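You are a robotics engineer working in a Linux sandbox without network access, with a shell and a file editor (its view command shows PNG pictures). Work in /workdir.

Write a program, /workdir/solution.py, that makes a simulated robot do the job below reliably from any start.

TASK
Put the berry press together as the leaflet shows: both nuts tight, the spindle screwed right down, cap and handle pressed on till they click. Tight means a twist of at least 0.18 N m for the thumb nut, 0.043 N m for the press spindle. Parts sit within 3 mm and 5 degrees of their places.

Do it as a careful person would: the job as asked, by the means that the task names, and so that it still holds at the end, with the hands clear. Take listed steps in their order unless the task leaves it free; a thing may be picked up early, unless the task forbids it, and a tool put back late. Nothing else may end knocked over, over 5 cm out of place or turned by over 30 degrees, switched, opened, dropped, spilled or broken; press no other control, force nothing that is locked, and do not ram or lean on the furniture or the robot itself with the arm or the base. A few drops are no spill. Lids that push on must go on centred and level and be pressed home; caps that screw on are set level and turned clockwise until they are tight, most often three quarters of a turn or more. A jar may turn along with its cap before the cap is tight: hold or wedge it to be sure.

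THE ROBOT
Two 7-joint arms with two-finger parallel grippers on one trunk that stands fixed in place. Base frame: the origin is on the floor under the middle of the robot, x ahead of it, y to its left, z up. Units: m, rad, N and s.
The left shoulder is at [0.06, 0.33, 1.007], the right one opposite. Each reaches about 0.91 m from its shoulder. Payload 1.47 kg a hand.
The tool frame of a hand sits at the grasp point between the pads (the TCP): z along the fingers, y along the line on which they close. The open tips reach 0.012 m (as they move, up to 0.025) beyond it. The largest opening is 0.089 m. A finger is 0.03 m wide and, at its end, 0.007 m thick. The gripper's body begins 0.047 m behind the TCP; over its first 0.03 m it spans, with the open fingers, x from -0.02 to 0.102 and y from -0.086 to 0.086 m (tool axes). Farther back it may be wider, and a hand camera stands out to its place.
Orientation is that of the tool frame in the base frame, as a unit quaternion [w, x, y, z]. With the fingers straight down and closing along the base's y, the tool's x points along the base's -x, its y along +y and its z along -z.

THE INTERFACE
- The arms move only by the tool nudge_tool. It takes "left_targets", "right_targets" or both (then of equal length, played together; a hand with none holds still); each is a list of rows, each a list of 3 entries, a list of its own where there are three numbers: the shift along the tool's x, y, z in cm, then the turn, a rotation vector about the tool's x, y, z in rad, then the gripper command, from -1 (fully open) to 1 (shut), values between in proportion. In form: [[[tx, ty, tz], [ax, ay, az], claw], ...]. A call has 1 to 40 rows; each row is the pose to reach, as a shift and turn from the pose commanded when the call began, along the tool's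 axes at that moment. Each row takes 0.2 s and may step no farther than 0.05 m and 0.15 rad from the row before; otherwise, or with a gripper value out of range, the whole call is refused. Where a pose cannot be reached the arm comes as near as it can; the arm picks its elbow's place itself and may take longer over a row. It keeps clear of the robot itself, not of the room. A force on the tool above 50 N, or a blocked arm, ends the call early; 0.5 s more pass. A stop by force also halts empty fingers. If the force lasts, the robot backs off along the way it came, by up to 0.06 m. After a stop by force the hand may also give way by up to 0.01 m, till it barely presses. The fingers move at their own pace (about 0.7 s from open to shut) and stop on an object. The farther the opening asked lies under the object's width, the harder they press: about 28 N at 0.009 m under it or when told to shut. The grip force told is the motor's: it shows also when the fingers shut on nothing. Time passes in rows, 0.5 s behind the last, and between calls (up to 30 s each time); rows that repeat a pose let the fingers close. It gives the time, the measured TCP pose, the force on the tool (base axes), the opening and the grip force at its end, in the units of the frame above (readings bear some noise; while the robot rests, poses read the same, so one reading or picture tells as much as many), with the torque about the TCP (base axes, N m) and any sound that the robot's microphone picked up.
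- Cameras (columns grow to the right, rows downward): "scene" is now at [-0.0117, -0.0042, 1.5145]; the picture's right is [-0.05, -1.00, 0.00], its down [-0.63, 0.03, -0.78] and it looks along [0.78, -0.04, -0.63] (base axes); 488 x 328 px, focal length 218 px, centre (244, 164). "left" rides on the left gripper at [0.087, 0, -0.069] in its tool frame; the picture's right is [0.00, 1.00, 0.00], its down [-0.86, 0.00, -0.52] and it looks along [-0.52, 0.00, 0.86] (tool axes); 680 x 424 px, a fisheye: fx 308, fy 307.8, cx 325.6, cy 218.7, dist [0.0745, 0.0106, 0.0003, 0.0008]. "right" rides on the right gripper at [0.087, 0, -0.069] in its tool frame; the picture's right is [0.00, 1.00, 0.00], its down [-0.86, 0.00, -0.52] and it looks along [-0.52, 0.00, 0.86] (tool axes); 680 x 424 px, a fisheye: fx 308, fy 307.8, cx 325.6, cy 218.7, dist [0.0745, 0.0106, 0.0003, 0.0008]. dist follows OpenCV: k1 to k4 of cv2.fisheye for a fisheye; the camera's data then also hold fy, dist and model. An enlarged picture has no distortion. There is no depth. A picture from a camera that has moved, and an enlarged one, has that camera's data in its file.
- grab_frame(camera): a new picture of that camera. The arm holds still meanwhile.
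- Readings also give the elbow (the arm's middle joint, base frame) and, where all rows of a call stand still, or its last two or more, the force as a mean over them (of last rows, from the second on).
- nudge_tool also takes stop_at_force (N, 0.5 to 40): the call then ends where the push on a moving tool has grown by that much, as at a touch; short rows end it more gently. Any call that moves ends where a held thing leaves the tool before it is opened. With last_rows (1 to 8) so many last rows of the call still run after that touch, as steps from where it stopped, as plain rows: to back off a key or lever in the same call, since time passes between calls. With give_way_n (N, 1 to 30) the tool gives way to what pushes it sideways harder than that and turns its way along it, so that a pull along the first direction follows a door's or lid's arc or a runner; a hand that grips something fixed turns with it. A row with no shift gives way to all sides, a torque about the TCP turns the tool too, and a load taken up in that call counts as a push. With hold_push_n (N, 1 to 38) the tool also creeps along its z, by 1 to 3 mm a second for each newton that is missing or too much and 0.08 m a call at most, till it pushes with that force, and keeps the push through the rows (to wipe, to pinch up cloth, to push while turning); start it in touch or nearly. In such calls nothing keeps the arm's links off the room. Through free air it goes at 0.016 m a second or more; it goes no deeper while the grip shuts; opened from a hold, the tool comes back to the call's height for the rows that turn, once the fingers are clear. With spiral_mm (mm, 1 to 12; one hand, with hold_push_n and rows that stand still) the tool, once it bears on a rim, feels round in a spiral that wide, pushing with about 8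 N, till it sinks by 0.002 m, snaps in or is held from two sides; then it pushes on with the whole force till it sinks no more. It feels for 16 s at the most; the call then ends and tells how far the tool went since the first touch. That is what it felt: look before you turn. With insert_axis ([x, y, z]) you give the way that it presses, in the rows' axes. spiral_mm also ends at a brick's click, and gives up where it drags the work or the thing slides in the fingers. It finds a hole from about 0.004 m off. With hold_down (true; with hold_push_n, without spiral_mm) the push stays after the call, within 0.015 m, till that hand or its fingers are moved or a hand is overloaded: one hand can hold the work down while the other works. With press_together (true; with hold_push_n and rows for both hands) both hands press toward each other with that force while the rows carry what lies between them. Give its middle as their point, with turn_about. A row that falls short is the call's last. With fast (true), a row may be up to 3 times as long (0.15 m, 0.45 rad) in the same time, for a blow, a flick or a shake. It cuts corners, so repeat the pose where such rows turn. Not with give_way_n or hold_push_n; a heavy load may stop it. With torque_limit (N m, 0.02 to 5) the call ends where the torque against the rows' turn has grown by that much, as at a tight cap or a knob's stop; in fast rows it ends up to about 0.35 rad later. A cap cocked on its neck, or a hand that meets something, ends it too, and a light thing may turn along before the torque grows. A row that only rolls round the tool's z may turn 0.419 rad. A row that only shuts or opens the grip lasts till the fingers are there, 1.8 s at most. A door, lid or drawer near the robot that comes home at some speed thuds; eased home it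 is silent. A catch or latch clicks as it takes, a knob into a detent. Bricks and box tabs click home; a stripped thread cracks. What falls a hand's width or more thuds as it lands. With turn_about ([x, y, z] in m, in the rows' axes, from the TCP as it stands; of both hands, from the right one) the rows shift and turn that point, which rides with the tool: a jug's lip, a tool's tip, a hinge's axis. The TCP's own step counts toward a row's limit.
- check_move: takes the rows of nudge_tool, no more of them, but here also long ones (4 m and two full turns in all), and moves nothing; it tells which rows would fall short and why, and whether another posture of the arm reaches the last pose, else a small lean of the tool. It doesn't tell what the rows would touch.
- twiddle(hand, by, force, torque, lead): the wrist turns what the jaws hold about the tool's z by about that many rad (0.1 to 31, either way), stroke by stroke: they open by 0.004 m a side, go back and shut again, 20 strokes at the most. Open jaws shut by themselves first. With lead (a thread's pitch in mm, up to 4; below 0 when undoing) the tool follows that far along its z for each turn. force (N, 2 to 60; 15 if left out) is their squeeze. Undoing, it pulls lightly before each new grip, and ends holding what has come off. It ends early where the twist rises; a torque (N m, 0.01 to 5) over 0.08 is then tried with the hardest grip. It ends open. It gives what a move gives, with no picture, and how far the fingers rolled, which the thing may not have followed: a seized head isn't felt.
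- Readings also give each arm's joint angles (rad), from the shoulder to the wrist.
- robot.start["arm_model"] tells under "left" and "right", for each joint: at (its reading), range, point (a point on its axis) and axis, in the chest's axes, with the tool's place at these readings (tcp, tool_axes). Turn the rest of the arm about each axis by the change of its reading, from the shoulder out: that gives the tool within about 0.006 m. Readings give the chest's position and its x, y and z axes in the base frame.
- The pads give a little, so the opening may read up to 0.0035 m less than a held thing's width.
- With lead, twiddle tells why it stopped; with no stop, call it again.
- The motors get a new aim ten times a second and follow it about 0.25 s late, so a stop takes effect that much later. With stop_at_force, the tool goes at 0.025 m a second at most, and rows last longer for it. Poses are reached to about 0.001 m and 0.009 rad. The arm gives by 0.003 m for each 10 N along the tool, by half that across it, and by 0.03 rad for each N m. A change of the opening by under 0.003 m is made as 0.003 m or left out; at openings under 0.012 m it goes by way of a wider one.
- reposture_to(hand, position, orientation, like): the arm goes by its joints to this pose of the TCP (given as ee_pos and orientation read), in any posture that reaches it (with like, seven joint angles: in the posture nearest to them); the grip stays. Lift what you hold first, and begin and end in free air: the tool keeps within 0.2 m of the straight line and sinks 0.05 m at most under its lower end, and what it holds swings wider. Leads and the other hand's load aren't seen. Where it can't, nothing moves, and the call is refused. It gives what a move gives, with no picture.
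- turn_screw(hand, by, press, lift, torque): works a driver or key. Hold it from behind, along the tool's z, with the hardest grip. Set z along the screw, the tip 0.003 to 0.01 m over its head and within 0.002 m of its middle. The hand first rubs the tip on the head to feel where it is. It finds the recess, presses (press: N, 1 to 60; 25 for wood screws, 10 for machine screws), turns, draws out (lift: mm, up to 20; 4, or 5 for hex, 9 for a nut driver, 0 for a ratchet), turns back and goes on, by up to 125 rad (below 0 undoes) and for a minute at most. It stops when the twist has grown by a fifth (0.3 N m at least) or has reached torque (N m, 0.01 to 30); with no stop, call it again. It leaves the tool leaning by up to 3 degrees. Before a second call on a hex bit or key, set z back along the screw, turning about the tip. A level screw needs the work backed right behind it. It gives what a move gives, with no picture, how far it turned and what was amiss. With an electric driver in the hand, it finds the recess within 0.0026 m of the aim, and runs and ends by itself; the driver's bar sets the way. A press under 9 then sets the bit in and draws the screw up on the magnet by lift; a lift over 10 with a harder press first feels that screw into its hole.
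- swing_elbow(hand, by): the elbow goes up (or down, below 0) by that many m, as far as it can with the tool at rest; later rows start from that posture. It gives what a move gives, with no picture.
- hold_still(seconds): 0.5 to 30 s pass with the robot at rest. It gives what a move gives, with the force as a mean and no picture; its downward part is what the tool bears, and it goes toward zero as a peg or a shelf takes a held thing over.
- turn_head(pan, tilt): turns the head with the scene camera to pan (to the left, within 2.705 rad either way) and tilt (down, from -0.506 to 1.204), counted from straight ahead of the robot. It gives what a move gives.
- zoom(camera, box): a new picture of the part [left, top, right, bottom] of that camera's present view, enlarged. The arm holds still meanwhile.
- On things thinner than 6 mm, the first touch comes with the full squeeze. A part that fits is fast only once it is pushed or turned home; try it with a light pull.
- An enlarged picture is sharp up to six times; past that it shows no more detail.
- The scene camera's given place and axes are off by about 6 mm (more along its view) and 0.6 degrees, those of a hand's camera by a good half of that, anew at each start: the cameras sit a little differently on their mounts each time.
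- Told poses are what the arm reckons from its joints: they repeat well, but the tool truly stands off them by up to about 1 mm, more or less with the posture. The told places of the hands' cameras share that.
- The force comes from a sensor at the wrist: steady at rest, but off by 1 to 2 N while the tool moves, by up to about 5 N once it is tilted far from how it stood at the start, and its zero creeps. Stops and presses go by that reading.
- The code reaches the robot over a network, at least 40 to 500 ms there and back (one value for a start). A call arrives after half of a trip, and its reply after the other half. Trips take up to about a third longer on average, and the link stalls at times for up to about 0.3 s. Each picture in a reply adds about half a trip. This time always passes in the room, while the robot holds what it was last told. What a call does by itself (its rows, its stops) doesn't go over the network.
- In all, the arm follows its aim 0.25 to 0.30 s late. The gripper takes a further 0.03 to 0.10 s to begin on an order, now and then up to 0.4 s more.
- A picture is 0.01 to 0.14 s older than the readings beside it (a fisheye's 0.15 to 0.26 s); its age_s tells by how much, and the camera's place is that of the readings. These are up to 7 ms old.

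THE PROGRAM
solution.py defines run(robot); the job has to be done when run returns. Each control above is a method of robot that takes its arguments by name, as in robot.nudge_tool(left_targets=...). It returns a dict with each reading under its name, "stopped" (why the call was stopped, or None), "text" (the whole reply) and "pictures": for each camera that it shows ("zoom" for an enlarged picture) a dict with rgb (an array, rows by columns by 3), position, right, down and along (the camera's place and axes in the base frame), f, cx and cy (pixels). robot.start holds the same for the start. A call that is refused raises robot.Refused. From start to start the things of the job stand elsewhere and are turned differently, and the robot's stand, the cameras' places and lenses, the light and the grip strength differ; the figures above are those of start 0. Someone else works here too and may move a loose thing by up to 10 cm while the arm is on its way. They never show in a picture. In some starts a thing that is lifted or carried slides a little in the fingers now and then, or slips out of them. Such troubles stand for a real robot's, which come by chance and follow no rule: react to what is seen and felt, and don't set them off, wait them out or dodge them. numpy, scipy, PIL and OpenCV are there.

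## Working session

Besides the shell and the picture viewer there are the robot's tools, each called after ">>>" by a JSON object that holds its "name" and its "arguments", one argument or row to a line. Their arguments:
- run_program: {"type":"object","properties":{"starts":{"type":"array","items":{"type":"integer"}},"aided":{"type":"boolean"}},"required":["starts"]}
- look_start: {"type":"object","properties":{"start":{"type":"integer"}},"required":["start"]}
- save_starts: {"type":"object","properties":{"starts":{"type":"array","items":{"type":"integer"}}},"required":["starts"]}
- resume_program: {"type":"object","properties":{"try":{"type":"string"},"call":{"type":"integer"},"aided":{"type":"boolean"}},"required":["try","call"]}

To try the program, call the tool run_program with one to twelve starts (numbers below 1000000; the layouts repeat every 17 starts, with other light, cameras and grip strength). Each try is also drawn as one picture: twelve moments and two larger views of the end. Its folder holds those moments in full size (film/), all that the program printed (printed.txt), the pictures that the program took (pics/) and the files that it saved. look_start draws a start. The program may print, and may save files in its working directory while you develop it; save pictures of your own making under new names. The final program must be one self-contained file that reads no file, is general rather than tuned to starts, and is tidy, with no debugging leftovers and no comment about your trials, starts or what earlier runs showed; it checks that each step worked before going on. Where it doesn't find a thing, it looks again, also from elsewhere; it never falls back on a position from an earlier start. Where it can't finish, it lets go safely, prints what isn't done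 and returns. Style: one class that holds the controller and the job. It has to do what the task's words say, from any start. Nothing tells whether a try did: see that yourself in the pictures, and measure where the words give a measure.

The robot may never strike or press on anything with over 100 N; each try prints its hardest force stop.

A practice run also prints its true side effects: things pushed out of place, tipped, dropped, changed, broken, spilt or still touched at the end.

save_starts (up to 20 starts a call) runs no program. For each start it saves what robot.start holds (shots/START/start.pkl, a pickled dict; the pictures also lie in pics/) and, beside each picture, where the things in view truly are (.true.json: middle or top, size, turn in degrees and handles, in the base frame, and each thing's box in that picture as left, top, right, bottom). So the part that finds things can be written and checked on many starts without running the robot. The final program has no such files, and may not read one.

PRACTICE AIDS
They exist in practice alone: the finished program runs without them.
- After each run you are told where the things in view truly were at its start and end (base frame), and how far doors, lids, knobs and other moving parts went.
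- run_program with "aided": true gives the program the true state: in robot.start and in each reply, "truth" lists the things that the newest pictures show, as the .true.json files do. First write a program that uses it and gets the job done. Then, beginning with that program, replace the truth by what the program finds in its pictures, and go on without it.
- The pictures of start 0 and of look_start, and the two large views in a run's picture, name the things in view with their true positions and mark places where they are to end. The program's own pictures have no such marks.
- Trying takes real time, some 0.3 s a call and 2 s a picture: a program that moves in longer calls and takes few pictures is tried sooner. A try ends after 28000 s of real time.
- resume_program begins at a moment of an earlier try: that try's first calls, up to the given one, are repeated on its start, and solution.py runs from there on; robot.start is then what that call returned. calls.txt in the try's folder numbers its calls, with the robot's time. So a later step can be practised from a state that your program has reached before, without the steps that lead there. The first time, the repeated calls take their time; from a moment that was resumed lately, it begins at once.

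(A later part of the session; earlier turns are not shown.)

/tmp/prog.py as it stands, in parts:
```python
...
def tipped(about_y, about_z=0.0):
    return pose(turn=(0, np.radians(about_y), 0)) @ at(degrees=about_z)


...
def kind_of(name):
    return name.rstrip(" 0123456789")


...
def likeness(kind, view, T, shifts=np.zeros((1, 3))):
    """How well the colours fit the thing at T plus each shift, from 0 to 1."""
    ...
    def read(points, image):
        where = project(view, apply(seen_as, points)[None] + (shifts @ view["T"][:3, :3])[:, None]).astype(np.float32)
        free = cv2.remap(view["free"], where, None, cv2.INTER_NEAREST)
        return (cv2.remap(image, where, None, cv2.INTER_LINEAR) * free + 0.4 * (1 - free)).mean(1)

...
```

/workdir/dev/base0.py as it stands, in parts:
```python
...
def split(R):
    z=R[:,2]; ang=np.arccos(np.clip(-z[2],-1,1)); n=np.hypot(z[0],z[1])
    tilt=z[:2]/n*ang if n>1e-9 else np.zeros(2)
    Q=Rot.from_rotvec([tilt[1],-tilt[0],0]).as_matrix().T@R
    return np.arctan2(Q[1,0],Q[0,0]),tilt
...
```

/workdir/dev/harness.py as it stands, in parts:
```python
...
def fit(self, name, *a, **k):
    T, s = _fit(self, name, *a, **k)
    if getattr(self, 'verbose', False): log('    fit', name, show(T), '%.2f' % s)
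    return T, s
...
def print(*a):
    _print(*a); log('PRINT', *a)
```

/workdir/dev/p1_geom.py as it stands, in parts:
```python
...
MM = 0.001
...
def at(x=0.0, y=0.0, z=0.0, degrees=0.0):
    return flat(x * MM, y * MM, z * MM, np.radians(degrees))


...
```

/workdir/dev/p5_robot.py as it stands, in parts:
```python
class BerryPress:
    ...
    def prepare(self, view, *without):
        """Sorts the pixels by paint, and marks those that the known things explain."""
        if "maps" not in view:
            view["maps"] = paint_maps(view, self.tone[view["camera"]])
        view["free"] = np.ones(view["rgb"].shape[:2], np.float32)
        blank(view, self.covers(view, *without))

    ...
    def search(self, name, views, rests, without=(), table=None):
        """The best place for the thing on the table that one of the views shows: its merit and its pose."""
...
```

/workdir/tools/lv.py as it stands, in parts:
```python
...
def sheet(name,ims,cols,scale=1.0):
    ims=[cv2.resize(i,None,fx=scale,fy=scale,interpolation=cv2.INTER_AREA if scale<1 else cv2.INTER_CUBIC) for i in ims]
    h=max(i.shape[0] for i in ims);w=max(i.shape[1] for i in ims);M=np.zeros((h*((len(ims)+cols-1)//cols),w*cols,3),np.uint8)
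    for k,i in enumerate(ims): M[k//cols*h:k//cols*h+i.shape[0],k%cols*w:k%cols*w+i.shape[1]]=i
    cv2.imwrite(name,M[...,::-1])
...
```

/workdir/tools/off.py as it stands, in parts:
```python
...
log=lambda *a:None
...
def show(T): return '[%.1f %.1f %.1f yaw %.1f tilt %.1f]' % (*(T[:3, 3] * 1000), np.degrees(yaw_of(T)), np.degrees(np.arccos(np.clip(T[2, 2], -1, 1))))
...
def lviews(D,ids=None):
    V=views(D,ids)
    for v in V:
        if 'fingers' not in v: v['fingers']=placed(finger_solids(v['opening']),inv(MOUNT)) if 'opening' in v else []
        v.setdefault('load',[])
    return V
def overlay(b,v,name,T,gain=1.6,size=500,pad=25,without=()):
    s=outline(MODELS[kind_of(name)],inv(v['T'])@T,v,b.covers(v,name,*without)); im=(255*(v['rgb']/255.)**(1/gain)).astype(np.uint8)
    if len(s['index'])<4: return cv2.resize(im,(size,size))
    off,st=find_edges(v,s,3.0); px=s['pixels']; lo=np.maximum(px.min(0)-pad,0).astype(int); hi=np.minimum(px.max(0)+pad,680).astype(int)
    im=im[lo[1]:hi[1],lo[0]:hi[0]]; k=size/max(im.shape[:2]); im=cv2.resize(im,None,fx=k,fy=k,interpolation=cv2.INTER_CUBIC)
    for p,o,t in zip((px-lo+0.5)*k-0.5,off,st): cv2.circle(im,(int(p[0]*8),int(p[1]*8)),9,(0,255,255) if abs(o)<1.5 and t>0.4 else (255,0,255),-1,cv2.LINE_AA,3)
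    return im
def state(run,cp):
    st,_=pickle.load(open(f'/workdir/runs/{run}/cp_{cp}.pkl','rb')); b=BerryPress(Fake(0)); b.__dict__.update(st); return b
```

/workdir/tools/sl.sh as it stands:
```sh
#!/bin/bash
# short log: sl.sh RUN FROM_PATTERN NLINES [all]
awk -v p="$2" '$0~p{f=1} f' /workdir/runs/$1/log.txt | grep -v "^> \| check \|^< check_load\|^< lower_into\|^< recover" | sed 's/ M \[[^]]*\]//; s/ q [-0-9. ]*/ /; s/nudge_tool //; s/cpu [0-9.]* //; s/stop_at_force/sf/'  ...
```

View /workdir/v/a.png

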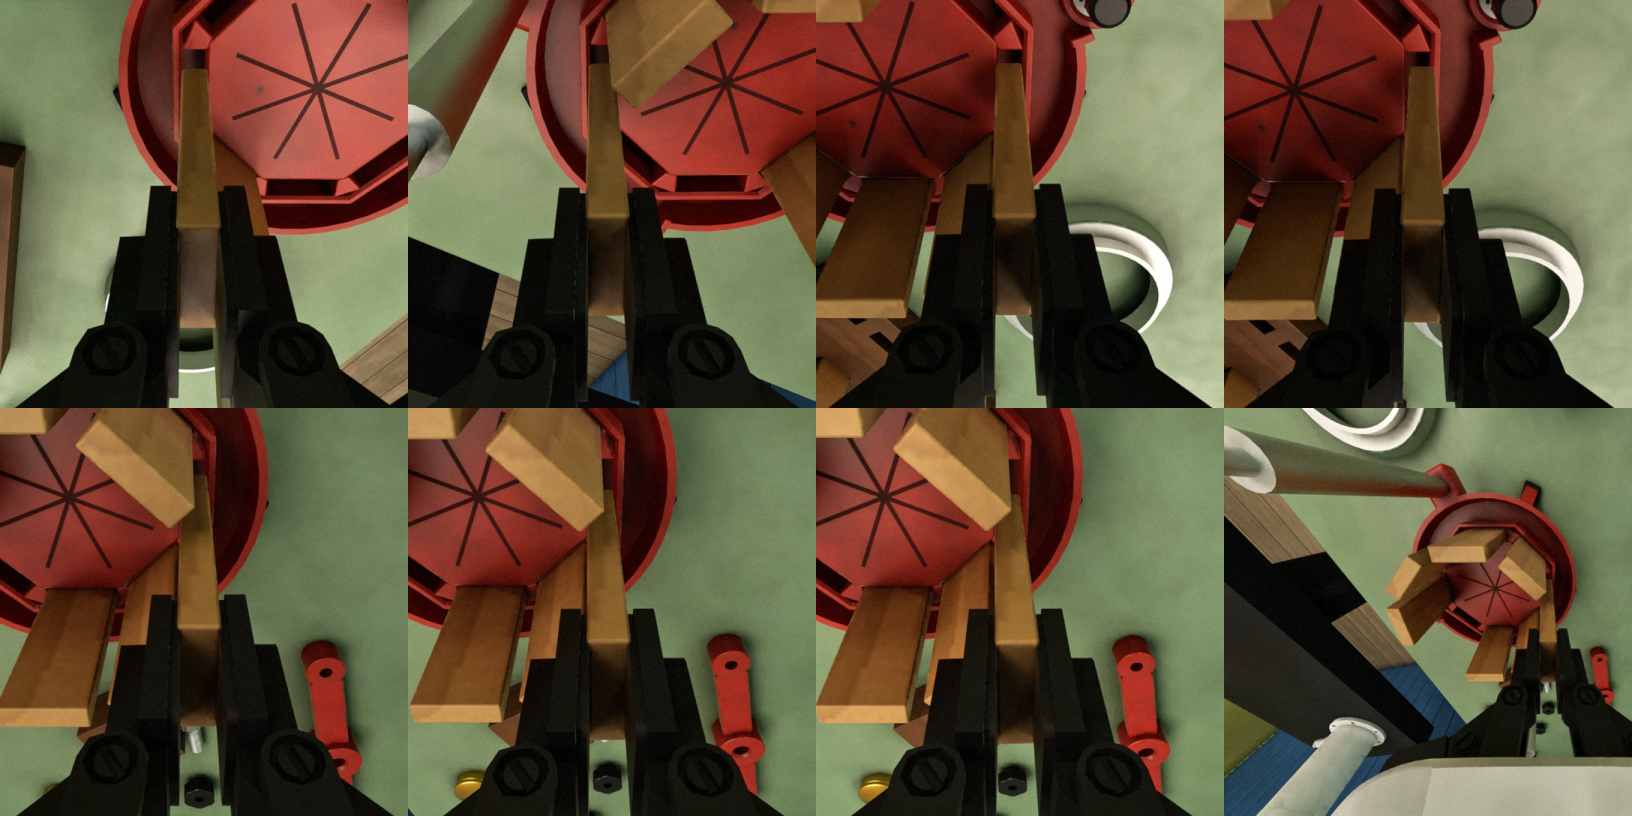

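```bash
cd /workdir; tools/sl.sh 020_start35 "#303 picture" 400 | cut -c1-150 | grep -v "load 0.16\|picture\|^< take  $" | head -230
```

```text
    locate ram 0.25
    spot ram ['0.93', '0.03'] [452.3 154.7 786.3 yaw 9.5 tilt 111.0]
< look_for  ram [452.3 154.7 786.3 yaw 9.5 tilt 111.0] d [2.05 -20.36 -4.28 | -0.04 0.45 9.54]
< locate False ram [452.3 154.7 786.3 yaw 9.5 tilt 111.0] d [2.05 -20.36 -4.28 | -0.04 0.45 9.54]
< take FAILED RuntimeError('the ram has been moved')
< stage FAILED RuntimeError('the ram has been moved')
PRINT Trouble: the ram has been moved
    locate ram 0.37
    spot ram ['0.93', '0.03'] [452.5 154.1 786.4 yaw 9.4 tilt 111.0]
< look_for  ram [452.5 154.1 786.4 yaw 9.4 tilt 111.0] d [0.23 -0.62 0.16 | -151.95 -25.31 58.95]
< locate False ram [452.5 154.1 786.4 yaw 9.4 tilt 111.0] d [0.23 -0.62 0.16 | -151.95 -25.31 58.95]
< take FAILED RuntimeError('the ram has been moved')
< stage FAILED RuntimeError('the ram has been moved')
PRINT Trouble: the ram has been moved
    locate ram 0.46
< locate True ram [449.6 152.9 787.6 yaw 174.6 tilt 110.1] d [-2.99 -1.23 1.17 | 0.13 -0.80 0.19]
  #317 t=630 left n=7 {'sf': 5} pos [537.2, 173.0, 776.4] F [-0.9, -0.7, 0.9] op 41.2 
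< take  held [66.08 -0.00 62.31 | -155.88 -0.00 90.00]
  #319 t=633 left n=9 {'sf': 18} pos [537.2, 173.0, 816.3] F [-0.7, -0.5, -1.0] op 31.9 
    load 0 [-0.08 -0.03 -1.29 | -0.08 -0.48 0.14] 0.68
    load 0.05 [-0.05 -0.08 -1.29 | -0.11 -0.57 0.21] 0.68
    load 0.12 [0.13 -0.17 -2.49 | -0.13 -0.43 0.27] 0.82
  #323 t=644 left n=11 {'sf': 3} pos [468.4, 324.6, 828.2] F [-0.8, -0.2, -0.2] op 31.9 STOP row 6 (left hand): asked
< let_go  ram [449.7 325.0 740.9 yaw 0.1 tilt 0.2] d 
< stage  ram [449.7 325.0 739.9 yaw 0.0 tilt 0.0] d [-2.82 170.94 -46.52 | 9.07 -110.67 -6.24]
    locate ram 0.79
< locate True ram [449.3 324.6 739.7 yaw 0.0 tilt 0.1] d [-0.42 -0.46 -0.23 | -0.08 0.02 0.01]
  #330 t=653 left n=7 {'sf': 5} pos [450.1, 324.7, 839.7] F [-0.5, 0.1, 0.8] op 43.1 
< take  held [-0.67 -0.00 100.13 | -180.00 -0.00 -0.00]
  #332 t=657 left n=9 {'sf': 18} pos [449.8, 324.9, 879.2] F [0.0, 0.0, -0.9] op 31.9 
    load 0 [0.37 -0.08 -0.67 | 0.36 0.26 0.00] 0.77
    load 0.05 [0.35 -0.08 -0.65 | 0.36 0.27 0.00] 0.77
    load 0.12 [0.45 -0.10 -0.76 | 0.36 0.21 0.00] 0.78
    locate pan 0.90
< locate True pan [573.8 -9.6 740.1 yaw -80.9 tilt 0.1] d [-0.64 0.10 0.11 | -0.09 0.05 -0.07]
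  #337 t=672 left n=40 {'sf': 4} pos [573.4, -10.3, 928.5] F [-0.3, 0.1, -0.6] op 31.9 
  #338 t=675 left n=13 {'sf': 4} pos [575.4, -9.1, 911.8] F [-0.2, -0.2, 1.2] op 31.9 STOP row 12 (left hand): asked
OFF ram True [0.96 0.79 -0.89 | -0.19 -0.25 -0.12]
< let_go  ram [575.0 -9.4 811.7 yaw -36.0 tilt 0.4] d 
CONFIRM ram [0.87 1.01 -0.43 | 0.01 0.09 -0.00] 0.86
CHECKPOINT 341 put the ram in t=678 cpu 44
===== press the cap on
    locate cap 0.79
< locate True cap [430.7 -325.3 739.8 yaw -0.0 tilt 0.0] d [1.32 2.85 -0.05 | -0.01 0.04 -0.02]
  #347 t=688 right n=7 {'sf': 5} pos [431.4, -325.7, 765.3] F [0.1, -0.6, 0.1] op 48.7 
< take  held [-0.68 -0.00 25.59 | -180.00 -0.00 -0.00]
  #349 t=692 right n=9 {'sf': 18} pos [431.2, -325.6, 805.3] F [0.5, -0.7, -0.4] op 38.4 
    load 0 [-0.21 0.01 -0.29 | 0.16 -0.33 -0.00] 0.78
    load 0.05 [-0.31 0.03 -0.17 | 0.25 -0.62 0.00] 0.78
    load 0.12 [-0.40 0.02 -0.07 | 0.22 -0.69 0.00] 0.78
    locate ram 0.81
< locate True ram [575.3 -9.7 812.2 yaw -35.8 tilt 0.1] d [1.49 -0.21 -0.37 | 0.09 -0.05 0.06]
  #354 t=701 right n=11 {'sf': 4} pos [575.6, -9.4, 931.6] F [0.3, -0.6, 0.5] op 38.4 STOP row 8 (right hand): asked
OFF cap True [-0.23 0.01 -0.68 | 0.19 0.11 0.19]
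< let_go  cap [575.0 -9.8 906.0 yaw 39.4 tilt 0.2] d 
CONFIRM cap [-0.29 -0.32 -0.41 | 0.09 0.37 -0.01] 0.94
  #360 t=709 right n=11 {'sf': 3} pos [575.2, -9.9, 943.8] F [0.0, -0.2, 0.4] op 0.0 STOP row 6 (right hand): asked
TOP cap 179.2
     extra {'heard': 'snap'}
  #371 t=724 right n=11 {'sf': 3} pos [575.4, -9.2, 942.8] F [0.2, -0.6, 0.6] op 0.0 STOP row 7 (right hand): asked
TOP cap 178.2 ['snap']
CHECKPOINT 372 press the cap on t=725 cpu 44
===== put the yoke in
    locate yoke 0.83
< locate True yoke [685.5 -300.5 740.8 yaw -89.4 tilt 0.3] d [-1.15 0.34 0.24 | -0.10 0.03 0.07]
  #377 t=734 right n=7 {'sf': 5} pos [685.3, -300.7, 767.3] F [0.5, -0.6, 0.0] op 49.3 
< take  held [0.11 -0.00 26.48 | -0.00 -180.00 -0.00]
  #379 t=737 right n=9 {'sf': 18} pos [685.5, -301.2, 807.4] F [0.0, -0.3, -5.8] op 40.0 
    load 0 [0.24 0.07 -0.10 | 0.08 0.06 0.10] 0.73
    load 0.05 [0.24 0.07 -0.10 | 0.07 0.06 0.10] 0.74
    load 0.12 [0.25 0.07 -0.10 | 0.08 0.05 0.10] 0.74
    locate pan 0.82
< locate True pan [574.0 -9.4 739.4 yaw -80.8 tilt 0.1] d [0.16 0.24 -0.70 | -0.03 0.00 0.09]
  #384 t=749 right n=24 {'sf': 4} pos [573.8, -8.8, 957.2] F [0.3, -0.7, -4.3] op 40.0 STOP row 21 (right hand): asked
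OFF yoke True [-0.15 -0.16 1.35 | -0.09 -0.11 -0.20]
< let_go  yoke [573.8 -8.8 930.7 yaw -81.0 tilt 0.3] d 
CONFIRM yoke [-0.47 -0.15 1.16 | 0.11 0.22 -0.19] 0.79
CHECKPOINT 387 put the yoke in t=751 cpu 45
===== screw the nut 1 on
    locate nut 1 0.70
< locate True nut 1 [561.2 -335.9 739.8 yaw -160.1 tilt 0.0] d [-0.79 2.44 0.10 | -0.01 0.03 1.36]
  #392 t=760 right n=7 {'sf': 5} pos [561.2, -335.8, 767.7] F [0.5, -0.5, 0.2] op 36.7 
< take  held [0.18 -0.00 27.82 | -0.00 -180.00 -0.00]
  #394 t=764 right n=9 {'sf': 18} pos [561.2, -335.3, 807.7] F [0.5, -0.2, -0.1] op 30.0 
    load 0 [-0.29 0.04 -0.44 | -0.03 -0.11 -0.00] 0.49
    load 0.05 [-0.38 0.04 -0.33 | -0.02 -0.55 -0.00] 0.50
    load 0.12 [0.37 0.04 -1.19 | -0.01 1.64 -0.01] 0.51
    locate pan 0.87
< locate True pan [573.1 -9.9 739.7 yaw -80.7 tilt 0.3] d [-0.84 -0.51 0.35 | -0.09 -0.14 0.07]
  #399 t=773 right n=10 {'sf': 4} pos [589.1, -108.0, 985.2] F [0.1, -0.2, 0.5] op 30.0 STOP row 8 (right hand): asked
OFF nut 1 True [-0.67 -0.08 -2.75 | -0.16 -0.02 -0.02]
  #400 t=836 twiddle right n=0 {'by': 25, 'lead': 1.25, 'force': 15, 'torque': 0.27} pos [589.2, -107.8, 981.5] F [0.2, -0.3, -0.1] op 44.8 
     extra {'fingers rolled': 18.675, 'strokes': 7}
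  #401 t=897 twiddle right n=0 {'by': 25, 'lead': 1.25, 'force': 15, 'torque': 0.27} pos [589.1, -108.3, 978.6] F [0.2, -0.5, 0.1] op 44.8 
     extra {'fingers rolled': 15.708, 'strokes': 6}
  #402 t=931 twiddle right n=0 {'by': 25, 'lead': 1.25, 'force': 15, 'torque': 0.27} pos [588.7, -108.4, 978.1] F [0.1, -0.3, -0.2] op 44.8 STOP the t
     extra {'fingers rolled': 3.84, 'strokes': 4}
CONFIRM nut 1 [-0.76 0.33 0.85 | -0.02 -0.09 -13.17] 0.68
  #407 t=937 right n=11 {'sf': 3} pos [589.0, -108.6, 991.6] F [0.3, -0.4, 0.5] op 0.0 STOP row 7 (right hand): asked
RISE nut 1 1.2 the twist at the wrist rose to the torque asked for
CHECKPOINT 408 screw the nut 1 on t=939 cpu 46
===== screw the nut 2 on
    locate nut 2 0.70
< locate True nut 2 [521.9 -414.3 740.3 yaw -21.1 tilt 0.1] d [-1.19 2.94 0.09 | 0.06 0.02 3.37]
  #413 t=946 right n=6 {'sf': 5} pos [521.9, -414.4, 768.5] F [-0.1, -0.6, -0.3] op 36.7 
< take  held [-0.01 -0.00 28.48 | -180.00 -0.00 -0.00]
  #415 t=950 right n=9 {'sf': 18} pos [522.4, -414.1, 809.5] F [0.2, -0.7, -0.2] op 30.0 
    load 0 [-0.13 0.03 -0.14 | -0.22 -0.09 0.20] 0.38
    load 0.05 [-0.18 0.01 -0.14 | -0.21 -1.27 0.28] 0.40
    load 0.12 [-0.73 -0.02 0.36 | -0.19 -1.75 0.30] 0.42
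    locate pan 0.81
< locate True pan [575.3 -8.9 739.2 yaw -80.8 tilt 0.4] d [2.16 0.94 -0.54 | 0.53 -0.03 -0.04]
  #420 t=960 right n=9 {'sf': 4} pos [559.0, 89.8, 985.9] F [0.0, -0.5, 0.0] op 29.7 STOP row 7 (right hand): asked
OFF nut 2 True [0.83 0.26 -2.25 | 0.31 0.19 0.17]
  #421 t=1022 twiddle right n=0 {'by': 25, 'lead': 1.25, 'force': 15, 'torque': 0.27} pos [558.9, 90.0, 982.1] F [-0.1, -0.4, 0.1] op 44.5 
     extra {'fingers rolled': 18.5, 'strokes': 7}
  #422 t=1084 twiddle right n=0 {'by': 25, 'lead': 1.25, 'force': 15, 'torque': 0.27} pos [558.7, 89.6, 979.3] F [0.1, -0.5, -0.1] op 44.0 
     extra {'fingers rolled': 15.708, 'strokes': 6}
  #423 t=1117 twiddle right n=0 {'by': 25, 'lead': 1.25, 'force': 15, 'torque': 0.27} pos [559.3, 90.1, 978.2] F [-0.1, -0.2, 0.0] op 44.0 STOP the tw
     extra {'fingers rolled': 3.176, 'strokes': 4}
CONFIRM nut 2 [1.08 -0.08 1.52 | -0.14 -0.01 -21.12] 0.70
  #428 t=1123 right n=11 {'sf': 3} pos [558.7, 89.3, 991.8] F [0.2, -0.6, 0.3] op 0.0 STOP row 7 (right hand): asked
RISE nut 2 1.9 the twist at the wrist rose to the torque asked for
CHECKPOINT 429 screw the nut 2 on t=1124 cpu 47
===== screw the spindle on
    locate spindle 0.56
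< locate True spindle [572.7 -280.2 745.7 yaw 84.1 tilt 81.8] d [-2.89 1.08 -0.14 | -0.18 0.06 -1.94]
  #434 t=1136 right n=7 {'sf': 5} pos [576.5, -246.7, 762.7] F [-0.3, -0.5, 0.0] op 81.2 
< take  held [-0.95 36.00 13.66 | 69.28 -69.28 69.28]
  #436 t=1140 right n=9 {'sf': 18} pos [576.7, -247.7, 803.0] F [-0.1, -0.8, -1.0] op 72.0 
    load 0 [0.34 0.30 0.41 | -0.14 -0.01 0.48] 0.34
    load 0.05 [0.52 0.45 0.75 | -0.20 -9.72 0.51] 0.45
    load 0.12 [-0.76 -0.06 3.43 | 0.30 0.33 -0.21] 0.71
  #440 t=1151 right n=11 {'sf': 3} pos [447.8, 143.2, 766.8] F [-0.3, -0.7, 0.2] op 72.0 STOP row 8 (right hand): asked
< let_go  spindle [475.5 125.0 744.5 yaw 149.7 tilt 81.4] d 
< stage  spindle [475.5 125.0 745.3 yaw 150.0 tilt 81.6] d [-100.05 406.28 -0.55 | -0.03 -0.02 64.04]
    locate spindle 0.20
    spot stand block 0.36 [531.3 -230.4 739.8 yaw 17.5 tilt 0.0]
    spot spindle ['0.51', '0.00', '0.01'] [476.2 125.8 744.5 yaw 142.7 tilt 81.7]
< look_for  block [531.3 -230.4 739.8 yaw 17.5 tilt 0.0] d [-1.22 -1.26 -1.00 | -0.04 0.00 -0.99]; spindle [476.2 125.8 744.5 yaw 142.7 tilt 81.7] d [
< locate False block [531.3 -230.4 739.8 yaw 17.5 tilt 0.0] d [-1.22 -1.26 -1.00 | -0.04 0.00 -0.99]; spindle [476.2 125.8 744.5 yaw 142.7 tilt 81.7] 
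< take FAILED RuntimeError('the spindle has been moved')
< stage FAILED RuntimeError('the spindle has been moved')
PRINT Trouble: the spindle has been moved
    locate spindle 0.56
< locate True spindle [481.0 126.3 744.6 yaw 142.9 tilt 82.8] d [4.85 0.48 0.06 | -0.69 -0.92 0.28]
  #455 t=1179 right n=6 {'sf': 5} pos [431.5, 163.4, 768.6] F [0.1, -0.6, 0.9] op 34.4 STOP row 6 (right hand): asked
< take  held [-48.17 -0.00 46.76 | -155.88 0.00 -90.00]
  #457 t=1182 right n=9 {'sf': 18} pos [431.2, 164.7, 808.6] F [-0.2, -0.5, -0.9] op 25.5 
    load 0 [-0.31 -0.05 -0.10 | -0.05 0.12 -0.09] 0.70
    load 0.05 [-0.09 -0.02 0.17 | -0.07 3.51 -0.12] 0.72
    load 0.12 [-2.23 -0.05 1.65 | -0.08 0.27 -0.14] 0.74
    locate block 0.70
< locate True block [530.0 -228.2 739.7 yaw 16.5 tilt 0.2] d [-1.35 2.19 -0.02 | 0.05 -0.17 -0.97]
  #462 t=1196 right n=23 {'sf': 4} pos [514.3, -232.2, 805.2] F [1.3, -0.2, 0.4] op 25.5 STOP row 22 (right hand): asked
OFF spindle True [0.74 0.45 -3.51 | -0.14 -0.20 0.01]
< let_go  spindle [530.5 -227.6 740.2 yaw 16.5 tilt 0.4] d 
< stage  block [530.0 -228.2 739.7 yaw 16.5 tilt 0.2] d [-1.35 2.19 -0.02 | 0.05 -0.17 -0.97]; spindle [530.5 -227.6 743.8 yaw 17.5 tilt 0.0] d [54.36
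    locate spindle 0.57
< locate True spindle [527.4 -227.8 743.6 yaw 17.4 tilt 2.5] d [-3.18 -0.26 -0.17 | -0.11 2.53 -0.09]
  #471 t=1205 right n=7 {'sf': 5} pos [515.1, -232.7, 808.3] F [1.1, -0.4, 0.5] op 33.6 
< take  held [-47.55 -0.00 46.06 | -155.88 0.00 -90.00]
  #473 t=1209 right n=9 {'sf': 18} pos [514.6, -232.3, 848.4] F [1.3, -0.2, -0.5] op 25.5 
    load 0 [-0.41 -0.18 -0.22 | 0.17 -0.05 0.29] 0.46
    load 0.05 [0.28 -0.11 0.44 | 0.04 3.36 0.06] 0.59
    load 0.12 [-5.52 -0.08 4.73 | -0.07 -0.57 -0.12] 0.66
  #477 t=1218 right n=12 {'sf': 3} pos [424.5, 140.3, 771.2] F [-0.3, -0.5, -1.0] op 25.5 STOP row 8 (right hand): asked
< let_go  spindle [424.5 75.4 744.4 yaw 90.2 tilt 81.8] d 
< stage  spindle [424.5 75.4 745.3 yaw 90.0 tilt 81.6] d [-106.03 303.00 1.58 | -69.70 51.15 59.17]
    locate spindle 0.12
    spot stand block 0.61 [531.6 -229.7 739.9 yaw 17.4 tilt 0.1]
    spot spindle ['0.44', '0.00', '0.05'] [411.8 77.1 744.6 yaw 100.2 tilt 81.6]
< look_for  block [531.6 -229.7 739.9 yaw 17.4 tilt 0.1] d [1.69 -1.48 0.15 | -0.09 0.19 0.90]; spindle [411.8 77.1 744.6 yaw 100.2 tilt 81.6] d [-12.
< locate False block [531.6 -229.7 739.9 yaw 17.4 tilt 0.1] d [1.69 -1.48 0.15 | -0.09 0.19 0.90]; spindle [411.8 77.1 744.6 yaw 100.2 tilt 81.6] d [-
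< take FAILED RuntimeError('the spindle has been moved')
< stage FAILED RuntimeError('the spindle has been moved')
PRINT Trouble: the spindle has been moved
    locate spindle 0.56
< locate True spindle [415.9 75.0 744.5 yaw 100.8 tilt 83.3] d [4.10 -2.05 -0.01 | -1.65 -0.32 0.54]
  #492 t=1244 right n=7 {'sf': 5} pos [404.6, 136.3, 768.9] F [-0.9, -0.5, 2.6] op 33.9 
< take  held [-47.36 -0.00 47.45 | -155.88 0.00 -90.00]
  #494 t=1248 right n=9 {'sf': 18} pos [404.9, 135.6, 807.8] F [-0.4, -0.5, -1.0] op 26.0 
    load 0 [-0.64 -0.35 -0.52 | 0.05 0.11 0.04] 0.57
    load 0.05 [-0.50 -0.32 -0.45 | -0.18 5.24 -0.31] 0.74
    load 0.12 [-3.12 -0.25 1.51 | -0.13 3.29 -0.25] 0.74
    locate block 0.60
< locate True block [529.9 -228.2 739.9 yaw 18.7 tilt 0.1] d [-1.75 1.48 0.02 | 0.00 -0.02 1.24]
  #499 t=1257 right n=23 {'sf': 4} pos [515.8, -234.5, 835.8] F [0.9, -0.3, 0.1] op 26.0 STOP row 7 (right hand): asked
OFF spindle True [1.02 -0.88 25.81 | 0.27 -0.36 -0.05]
  #500 t=1259 right n=19 {'sf': 8} pos [515.7, -234.2, 835.7] F [1.4, 0.3, 0.2] op 25.5 STOP row 4 (right hand): asked
OFF spindle True [0.75 -1.12 25.64 | -0.21 -0.12 -0.06]
  #501 t=1260 right n=4 {'sf': 18} pos [515.2, -234.5, 855.3] F [0.8, -0.7, -0.9] op 25.5 
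    load 0 [0.18 0.13 0.25 | -0.11 -0.01 -0.14] 0.73
    load 0.05 [0.19 0.05 0.18 | -0.12 -1.39 -0.17] 0.72
    load 0.12 [-2.55 0.18 2.30 | -0.07 -1.79 -0.09] 0.63
    locate block 0.32
    spot stand block 0.79 [529.3 -228.7 739.1 yaw 17.4 tilt 0.1]
< look_for  block [529.3 -228.7 739.1 yaw 17.4 tilt 0.1] d [-0.62 -0.43 -0.78 | 0.04 0.17 -1.31]
< locate False block [529.3 -228.7 739.1 yaw 17.4 tilt 0.1] d [-0.62 -0.43 -0.78 | 0.04 0.17 -1.31]
    load 0 [0.22 0.13 0.31 | -0.11 0.01 -0.13] 0.74
    load 0.05 [0.19 0.04 0.22 | -0.14 -1.58 -0.20] 0.70
    load 0.12 [-2.56 0.19 2.37 | -0.08 -2.01 -0.11] 0.64
    locate block 0.24
    spot stand block 0.78 [528.9 -228.4 739.2 yaw 17.4 tilt 0.1]
< look_for  block [528.9 -228.4 739.2 yaw 17.4 tilt 0.1] d [-0.36 0.25 0.11 | 0.00 -0.03 0.06]
< locate False block [528.9 -228.4 739.2 yaw 17.4 tilt 0.1] d [-0.36 0.25 0.11 | 0.00 -0.03 0.06]
    load 0 [-0.24 0.24 -0.05 | -0.02 0.07 -0.02] 0.69
    load 0.05 [0.01 0.15 0.07 | 0.12 1.81 0.17] 0.68
    load 0.12 [-2.36 0.20 1.39 | -0.03 -2.17 -0.02] 0.74
    locate block 0.30
    spot stand block 0.79 [529.0 -228.6 738.9 yaw 17.5 tilt 0.1]
< look_for  block [529.0 -228.6 738.9 yaw 17.5 tilt 0.1] d [0.10 -0.17 -0.31 | -0.00 0.02 0.10]
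< locate False block [529.0 -228.6 738.9 yaw 17.5 tilt 0.1] d [0.10 -0.17 -0.31 | -0.00 0.02 0.10]
< stage FAILED RuntimeError('the spindle did not go into its place')
PRINT Trouble: the spindle did not go into its place
  #520 t=1282 right n=8 {'sf': 18} pos [449.0, -228.2, 1120.3] F [0.5, -0.5, -0.9] op 25.5 
    load 0 [-0.17 0.25 -0.03 | -0.03 0.08 -0.03] 0.69
    load 0.05 [0.07 0.15 0.09 | 0.13 1.91 0.18] 0.70
    load 0.12 [-2.86 0.25 1.84 | -0.05 -2.47 -0.05] 0.72
    locate block 0.35
    spot stand block 0.80 [529.2 -228.7 739.1 yaw 17.4 tilt 0.1]
< look_for  block [529.2 -228.7 739.1 yaw 17.4 tilt 0.1] d [0.15 -0.14 0.17 | -0.00 0.03 -0.12]
< locate False block [529.2 -228.7 739.1 yaw 17.4 tilt 0.1] d [0.15 -0.14 0.17 | -0.00 0.03 -0.12]
    load 0 [-0.15 0.24 -0.01 | -0.02 0.05 -0.02] 0.69
    load 0.05 [-0.10 0.25 0.01 | -0.05 0.34 -0.05] 0.71
    load 0.12 [-3.60 0.27 2.71 | -0.01 -0.55 0.01] 0.69
    locate block 0.31
    spot stand block 0.79 [528.5 -228.5 738.4 yaw 17.5 tilt 0.1]
< look_for  block [528.5 -228.5 738.4 yaw 17.5 tilt 0.1] d [-0.68 0.28 -0.67 | 0.01 -0.06 0.15]
< locate False block [528.5 -228.5 738.4 yaw 17.5 tilt 0.1] d [-0.68 0.28 -0.67 | 0.01 -0.06 0.15]
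```

```bash
cd /workdir; awk '/#462 t=1196/{f=1} f' runs/020_start35/log.txt | head -32 | cut -c1-330; echo; tools/sl.sh 020_start35 "#520 t=1282" 400 | cut -c1-150 | grep -v "load 0\|picture\|^< take  $\|block" | head -70
```

```text
  #462 t=1196 nudge_tool right n=23 {'stop_at_force': 4} pos [514.3, -232.2, 805.2] F [1.3, -0.2, 0.4] M [0.05, 0.16, 0.16] op 25.5 q 1.8 -0.8 -1.9 2.6 -3.1 0.7 2.2 STOP row 22 (right hand): asked
OFF spindle True [0.74 0.45 -3.51 | -0.14 -0.20 0.01]
< lower_into cpu 0.4  block [530.0 -228.2 739.7 yaw 16.5 tilt 0.2] d [-1.35 2.19 -0.02 | 0.05 -0.17 -0.97]
> let_go block
  #463 t=1197 nudge_tool right n=2  pos [514.4, -233.4, 805.2] F [1.1, -0.3, 0.5] M [0.02, 0.12, 0.13] op 36.4 q 1.8 -0.8 -1.9 2.6 -3.1 0.7 2.2
  #464 t=1199 nudge_tool right n=4  pos [472.5, -245.1, 829.9] F [1.2, -0.4, 0.1] M [0.05, 0.07, 0.14] op 36.4 q 1.5 -0.7 -1.7 2.8 -3.1 0.6 2.2
< let_go cpu 0.0  spindle [530.5 -227.6 740.2 yaw 16.5 tilt 0.4] d 
< stage cpu 1.0  block [530.0 -228.2 739.7 yaw 16.5 tilt 0.2] d [-1.35 2.19 -0.02 | 0.05 -0.17 -0.97]; spindle [530.5 -227.6 743.8 yaw 17.5 tilt 0.0] d [54.36 -353.40 -0.74 | 95.67 -16.77 -99.72]
> take spindle True 0.004
  #465 check right hand would fall short: row 5 (row 5: joint 1 at its end (1 is at the shoulder); short by 0.009 m and 0.017 rad; another posture of the arm reaches the last pose)
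  #466 check right hand would fall short: row 5 (row 5: joint 1 at its end (1 is at the shoulder); short by 0.009 m and 0.017 rad; another posture of the arm reaches the last pose)
< take cpu 0.0  
> stage spindle
> take spindle False 0.0
  #467 check every row is in reach
  #468 t=1201 nudge_tool right n=2  pos [466.3, -247.3, 837.4] F [1.2, -0.4, 0.5] M [0.03, 0.12, 0.14] op 33.6 q 1.5 -0.7 -1.6 2.8 -3.0 0.6 2.2
> locate spindle
  #469 picture 112 right f=1708
    locate spindle 0.57
< locate cpu 0.3 True spindle [527.4 -227.8 743.6 yaw 17.4 tilt 2.5] d [-3.18 -0.26 -0.17 | -0.11 2.53 -0.09]
  #470 t=1203 nudge_tool right n=3  pos [490.5, -240.8, 823.2] F [0.9, -0.4, 0.5] M [0.02, 0.1, 0.12] op 33.6 q 1.6 -0.8 -1.7 2.7 -3.1 0.6 2.2
  #471 t=1205 nudge_tool right n=7 {'stop_at_force': 5} pos [515.1, -232.7, 808.3] F [1.1, -0.4, 0.5] M [0.03, 0.11, 0.14] op 33.6 q 1.8 -0.8 -1.9 2.6 -3.0 0.6 2.2
  #472 t=1206 nudge_tool right n=2  pos [514.8, -232.6, 808.4] F [0.8, -0.5, 0.7] M [0.03, 0.13, 0.15] op 25.5 q 1.8 -0.8 -1.9 2.6 -3.0 0.6 2.2
< take cpu 0.5  held [-47.55 -0.00 46.06 | -155.88 0.00 -90.00]
  #473 t=1209 nudge_tool right n=9 {'stop_at_force': 18} pos [514.6, -232.3, 848.4] F [1.3, -0.2, -0.5] M [0.01, 0.14, 0.12] op 25.5 q 1.7 -0.7 -1.7 2.6 -2.9 0.6 2.2
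  #474 t=1214 nudge_tool right n=23  pos [424.5, 134.8, 801.2] F [-0.2, -0.1, -1.2] M [0.05, -0.05, 0.06] op 25.5 q 1.1 0.9 -0.2 1.2 -0.1 1.4 -0.6
> check_load
  #475 picture 113 right f=1317
    load 0 [-0.41 -0.18 -0.22 | 0.17 -0.05 0.29] 0.46
    load 0.05 [0.28 -0.11 0.44 | 0.04 3.36 0.06] 0.59
    load 0.12 [-5.52 -0.08 4.73 | -0.07 -0.57 -0.12] 0.66
    load 0.16 [-3.21 0.01 2.82 | 0.04 -20.76 0.13] 0.33

  #520 t=1282 right n=8 {'sf': 18} pos [449.0, -228.2, 1120.3] F [0.5, -0.5, -0.9] op 25.5 
  #543 t=1312 right n=23 {'sf': 4} pos [515.4, -233.2, 839.1] F [0.6, -1.1, 0.9] op 25.2 STOP row 6 (right hand): asked
OFF spindle True [0.61 -0.40 28.72 | -0.16 0.02 0.19]
  #544 t=1313 right n=21 {'sf': 8} pos [515.4, -233.2, 839.0] F [0.7, -0.8, 0.2] op 25.2 STOP row 3 (right hand): asked
OFF spindle True [0.61 -0.40 28.62 | -0.16 0.02 0.19]
  #545 t=1330 right n=3 {'hold_push_n': 7, 'spiral_mm': 5, 'insert_axis': [-0.7749956277326674, 0.0008514678326054653, 0.6319660212367268]} pos [517.9
     extra {'the right tool went since the first touch': [0.0025, 0.0047, -0.0141]}
  #546 t=1331 right n=13 {'sf': 5} pos [517.7, -228.2, 824.8] F [0.9, -0.5, 0.5] op 25.2 STOP row 3 (right hand): asked
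OFF spindle True [4.84 3.81 14.54 | -0.02 -0.41 0.04]
  #547 t=1333 right n=7 {'sf': 18} pos [517.8, -228.0, 855.1] F [1.5, -0.4, -0.3] op 25.2 
< put_away FAILED RuntimeError('the spindle did not go into its place')
PRINT Trouble: the spindle did not go into its place
  #548 t=1335 right n=8 {'sf': 18} pos [517.6, -228.8, 885.2] F [0.9, -0.4, -0.9] op 25.2 
  #559 t=1352 right n=23 {'sf': 4} pos [503.0, -234.3, 804.1] F [1.4, -0.4, 0.4] op 25.2 STOP row 22 (right hand): asked
OFF spindle True [0.52 -0.17 -2.53 | -0.05 -0.11 -0.04]
< let_go  spindle [518.9 -229.4 740.6 yaw 16.7 tilt 0.1] d 
    locate spindle 0.60
< locate True spindle [517.5 -228.1 743.2 yaw 17.4 tilt 3.2] d [-1.35 1.31 -0.10 | -0.51 3.06 -0.07]
  #568 t=1361 right n=6 {'sf': 5} pos [506.2, -232.9, 807.7] F [0.9, -0.7, 0.0] op 34.4 
< take  held [-47.22 -0.00 45.76 | -155.88 0.00 -90.00]
  #570 t=1364 right n=9 {'sf': 18} pos [506.4, -232.1, 848.1] F [1.3, -0.8, -0.6] op 25.2 
  #574 t=1374 right n=12 {'sf': 3} pos [425.5, 140.4, 771.2] F [-0.3, -0.1, 0.1] op 25.2 STOP row 9 (right hand): asked
< let_go  spindle [425.6 75.2 744.9 yaw 90.1 tilt 81.9] d 
< stage  spindle [425.6 75.2 745.3 yaw 90.0 tilt 81.6] d [-93.34 304.66 2.07 | -69.59 51.09 59.30]
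    locate spindle 0.52
< locate True spindle [426.8 80.7 745.3 yaw 90.9 tilt 80.7] d [1.24 5.52 -0.06 | 0.89 -0.01 0.93]
  #581 t=1382 right n=6 {'sf': 5} pos [425.9, 141.1, 770.8] F [-0.5, -0.8, -0.1] op 33.6 
< take  held [-47.44 -0.00 45.53 | -155.88 0.00 -90.00]
  #583 t=1386 right n=9 {'sf': 18} pos [425.5, 141.5, 811.8] F [-0.6, -0.5, -0.9] op 25.5 
  #588 t=1398 right n=23 {'sf': 4} pos [502.5, -233.6, 807.3] F [1.5, -0.3, 0.3] op 25.5 STOP row 22 (right hand): asked
OFF spindle True [0.55 -0.03 -2.94 | -0.12 0.05 -0.02]
< let_go  spindle [519.9 -228.8 740.2 yaw 16.8 tilt 0.3] d 
    locate spindle 0.61
< locate True spindle [520.8 -228.3 743.2 yaw 16.8 tilt 1.8] d [0.88 0.49 -0.00 | -1.38 0.94 0.04]
  #595 t=1409 right n=7 {'sf': 5} pos [522.1, -226.8, 816.1] F [-0.2, -0.4, 0.3] op 33.9 
< take  held [0.25 -0.00 73.17 | -180.00 -0.00 -0.00]
  #597 t=1412 right n=9 {'sf': 18} pos [522.4, -226.0, 855.9] F [-0.1, -0.5, -1.3] op 25.5 
    locate yoke 0.76
< locate True yoke [573.5 -8.6 929.5 yaw -81.1 tilt 0.5] d [-1.18 1.39 0.31 | -0.02 -0.18 -0.36]
  #602 t=1421 right n=10 {'sf': 4} pos [575.6, -6.9, 1015.4] F [1.4, -0.3, -0.4] op 25.5 
OFF spindle False [0.47 0.05 -10.06 | 0.22 -0.08 0.03]
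  #603 t=1484 twiddle right n=0 {'by': 25, 'lead': 4, 'force': 15, 'torque': 0.08} pos [575.1, -7.5, 1003.6] F [-0.2, -0.2, 0.1] op 38.9 
     extra {'fingers rolled': 19.024, 'strokes': 7}
  #604 t=1539 twiddle right n=0 {'by': 25, 'lead': 4, 'force': 15, 'torque': 0.08} pos [574.9, -7.9, 999.0] F [-0.2, -0.4, -0.1] op 38.9 STOP the twis
     extra {'fingers rolled': 9.128, 'strokes': 6}
CONFIRM spindle [-0.98 0.37 -1.70 | 0.03 -0.12 1.68] 0.59
  #609 t=1546 right n=11 {'sf': 3} pos [573.1, -9.0, 1015.4] F [-0.2, -0.6, 0.6] op 0.0 STOP row 7 (right hand): asked
RISE spindle 1.6 the twist at the wrist rose to the torque asked for
CHECKPOINT 610 screw the spindle on t=1547 cpu 73
===== press the handle on
    locate handle 0.62
< locate True handle [462.2 -497.3 741.3 yaw -83.0 tilt 0.1] d [-1.54 2.56 0.44 | -0.04 -0.02 1.06]
  #615 t=1557 right n=6 {'sf': 5} pos [462.1, -496.6, 768.3] F [0.0, -0.4, -0.2] op 32.8 
< take  held [0.68 -0.00 27.12 | -180.00 -0.00 -0.00]
  #617 t=1561 right n=9 {'sf': 18} pos [461.6, -497.0, 808.3] F [0.1, -0.2, -0.7] op 23.5 
    locate yoke 0.89
< locate True yoke [574.1 -7.8 931.5 yaw -80.9 tilt 0.5] d [0.55 0.81 2.01 | 0.07 0.03 0.22]
  #622 t=1573 right n=12 {'sf': 4} pos [573.8, -8.5, 1010.6] F [0.0, -0.1, 0.6] op 23.5 STOP row 11 (right hand): asked
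OFF handle True [0.34 -0.14 -1.01 | 0.05 0.18 0.15]
< let_go  handle [573.8 -7.7 983.5 yaw 99.2 tilt 0.4] d 
CONFIRM handle [0.99 -0.43 0.26 | 0.10 -0.81 0.77] 0.67
  #628 t=1583 right n=12 {'sf': 3} pos [573.7, -7.7, 1025.8] F [-0.7, -1.1, 0.3] op 0.0 STOP row 8 (right hand): asked
TOP handle 262.1
     extra {'heard': 'snap'}
  #637 t=1596 right n=11 {'sf': 3} pos [573.4, -8.8, 1024.5] F [-0.3, -0.7, 0.7] op 0.0 STOP row 9 (right hand): asked
TOP handle 260.8 ['snap']
CHECKPOINT 638 press the handle on t=1598 cpu 75
PRINT ALL DONE
PRINT t 1602 calls 639 cpu 75
```

```bash
cd /workdir; for r in 020_start35 020_start38 020_start48 020_start63; do echo == $r; grep -B1 "^    locate \(nut\|spindle\|handle\|block\|ram\|sieve\|cap\)" runs/$r/log.txt | grep -v "^--" | paste - - | awk '{printf "%s:%s%s=%s  ", $3, $7, (NF>8?$8:""), $NF} END{print ""}' | cut -c1-900; ls runs/$r | grep cp_ | tr '\n' ' '; done
```

```text
== 020_start35
14:sieve=0.84  64:ram=0.08  67:ram=0.58  70:ram=0.59  72:ram=0.77  74:ram=0.73  76:ram=0.25  79:ram=0.37  82:ram=0.46  84:ram=0.79  88:cap=0.79  90:ram=0.81  96:nut1=0.70  100:nut2=0.70  104:spindle=0.56  106:spindle=0.20  109:spindle=0.56  111:block=0.70  112:spindle=0.57  114:spindle=0.12  117:spindle=0.56  119:block=0.60  121:block=0.32  125:block=0.24  129:block=0.30  133:block=0.35  137:block=0.31  141:block=0.33  145:block=0.46  147:block=0.21  151:block=0.82  152:spindle=0.60  154:spindle=0.52  156:block=0.45  157:spindle=0.61  161:handle=0.62  
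cp_107.pkl cp_122.pkl cp_156.pkl cp_171.pkl cp_214.pkl cp_229.pkl cp_244.pkl cp_34.pkl cp_341.pkl cp_372.pkl cp_387.pkl cp_408.pkl cp_429.pkl cp_45.pkl cp_61.pkl cp_610.pkl cp_638.pkl cp_77.pkl cp_92.pkl == 020_start38
12:spindle=0.57  20:sieve=0.73  60:ram=0.84  64:cap=0.78  66:ram=0.77  74:nut1=0.75  78:nut2=0.31  81:nut2=0.72  85:spindle=0.46  87:block=0.88  88:spindle=0.69  92:handle=0.58  
cp_115.pkl cp_130.pkl cp_145.pkl cp_160.pkl cp_175.pkl cp_190.pkl cp_205.pkl cp_220.pkl cp_235.pkl cp_251.pkl cp_280.pkl cp_309.pkl cp_330.pkl cp_34.pkl cp_357.pkl cp_391.pkl cp_424.pkl cp_83.pkl cp_98.pkl == 020_start48
18:sieve=0.16  21:sieve=0.82  67:ram=0.78  71:cap=0.83  73:ram=0.87  81:nut1=0.34  84:nut1=0.67  88:nut2=0.70  90:nut2=0.66  94:spindle=0.23  97:spindle=0.58  99:spindle=0.63  101:spindle=0.62  103:spindle=0.59  105:spindle=0.61  107:spindle=0.65  109:spindle=0.62  111:spindle=0.62  114:spindle=0.57  116:spindle=0.58  118:spindle=0.57  120:spindle=0.62  122:spindle=0.61  124:spindle=0.58  126:spindle=0.63  128:spindle=0.63  130:spindle=0.59  132:spindle=0.60  134:spindle=0.60  136:spindle=0.59  
cp_106.pkl cp_121.pkl cp_136.pkl cp_151.pkl cp_180.pkl cp_209.pkl cp_224.pkl cp_239.pkl cp_254.pkl cp_270.pkl cp_300.pkl cp_328.pkl cp_34.pkl cp_355.pkl cp_390.pkl cp_67.pkl cp_90.pkl == 020_start63
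14:sieve=0.77  17:sieve=0.66  19:sieve=0.52  21:sieve=0.63  23:sieve=0.61  25:sieve=0.59  27:sieve=0.58  29:sieve=0.58  31:sieve=0.58  33:sieve=0.61  35:sieve=0.60  37:sieve=0.60  39:sieve=0.59  41:sieve=0.63  43:sieve=0.61  45:sieve=0.60  47:sieve=0.60  49:sieve=0.61  51:sieve=0.58  53:sieve=0.59  55:sieve=0.59  
cp_34.pkl cp_45.pkl 
```

```bash
cd /workdir/tools; cat > ov.py <<'E'
from off import *
import re
def logged(run):
    """picture id -> (name, support, pose after locate)"""
    L=open(f'/workdir/runs/{run}/log.txt').read().split('\n'); out={}
    for i,l in enumerate(L):
        m=re.match(r'    locate (.*) ([-0-9.]+)$',l)
        if m:
            pid=int(L[i-1].split()[2]); name=m.group(1)
            for l2 in L[i+1:]:
                if l2.startswith('< locate'):
                    mm=re.search(re.escape(name)+r' \[([-0-9.]+) ([-0-9.]+) ([-0-9.]+) yaw ([-0-9.]+) tilt ([-0-9.]+)\]',l2)
                    if mm:
                        x,y,z,yaw,tilt=map(float,mm.groups()); out[pid]=(name,float(m.group(2)),at(x,y,z,yaw)@tipped(tilt if tilt>10 else 0),int(L[i-1].split()[0][1:]))
                    break
    return out
def before(run,call):
    cps=[int(re.findall(r'cp_(\d+)',p)[0]) for p in glob.glob(f'/workdir/runs/{run}/cp_*.pkl')]
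    return state(run,max(c for c in cps if c<=call))
if __name__=='__main__':
    ims=[]
    for a in sys.argv[1:]:
        run,pid=a.split(':'); pid=int(pid); name,s,T,call=logged(run)[pid]; b=before(run,call); v=lviews('/workdir/runs/'+run,[pid])[0]
        T=b.fit(name,T,[v],4*MM,0.3*MM,0.004)[0]; T,s2=b.fit(name,T,[v],1.5*MM,0.3*MM,0.004); b.prepare(v,name)
        print(a,name,s,'%.2f'%s2,'like %.2f'%likeness(kind_of(name),v,T)[0],show(T)); ims.append(overlay(b,v,name,T,size=420))
    sheet('/workdir/v/a.png',ims,4)
E
export OMP_NUM_THREADS=1 OPENBLAS_NUM_THREADS=1; python3 ov.py 020_start35:104 020_start35:109 020_start38:85 020_start48:99 020_start38:78 020_start48:81 020_start35:121 020_start35:161 020_start63:19 020_start35:79 020_start35:112 020_start35:67
```

```text
020_start35:104 spindle 0.56 0.34 like 0.37 [572.2 -278.8 745.6 yaw 82.8 tilt 81.8]
020_start35:109 spindle 0.56 0.58 like 0.75 [481.1 126.5 744.7 yaw 143.1 tilt 82.8]
020_start38:85 spindle 0.46 0.47 like 0.74 [575.3 -251.8 744.9 yaw 126.4 tilt 83.0]
020_start48:99 spindle 0.63 0.64 like 0.67 [575.8 -125.1 745.1 yaw -149.8 tilt 83.3]
020_start38:78 nut 2 0.31 0.78 like 0.94 [655.5 -278.3 740.5 yaw 51.3 tilt 0.0]
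020_start48:81 nut 1 0.34 0.74 like 0.37 [628.0 -253.3 740.4 yaw -26.1 tilt 0.0]
020_start35:121 block 0.32 0.31 like 0.34 [529.6 -228.7 739.1 yaw 17.4 tilt 0.0]
020_start35:161 handle 0.62 0.66 like 0.59 [462.2 -497.4 741.7 yaw -83.0 tilt 0.2]
020_start63:19 sieve 0.52 0.58 like 0.66 [503.2 -158.0 751.1 yaw -154.7 tilt 96.5]
020_start35:79 ram 0.37 0.40 like 0.83 [450.0 152.5 786.9 yaw 9.5 tilt 111.3]
020_start35:112 spindle 0.57 0.63 like 0.26 [529.3 -227.9 743.7 yaw 17.4 tilt 0.1]
020_start35:67 ram 0.58 0.80 like 0.98 [541.1 557.5 740.5 yaw 29.2 tilt 0.3]
```

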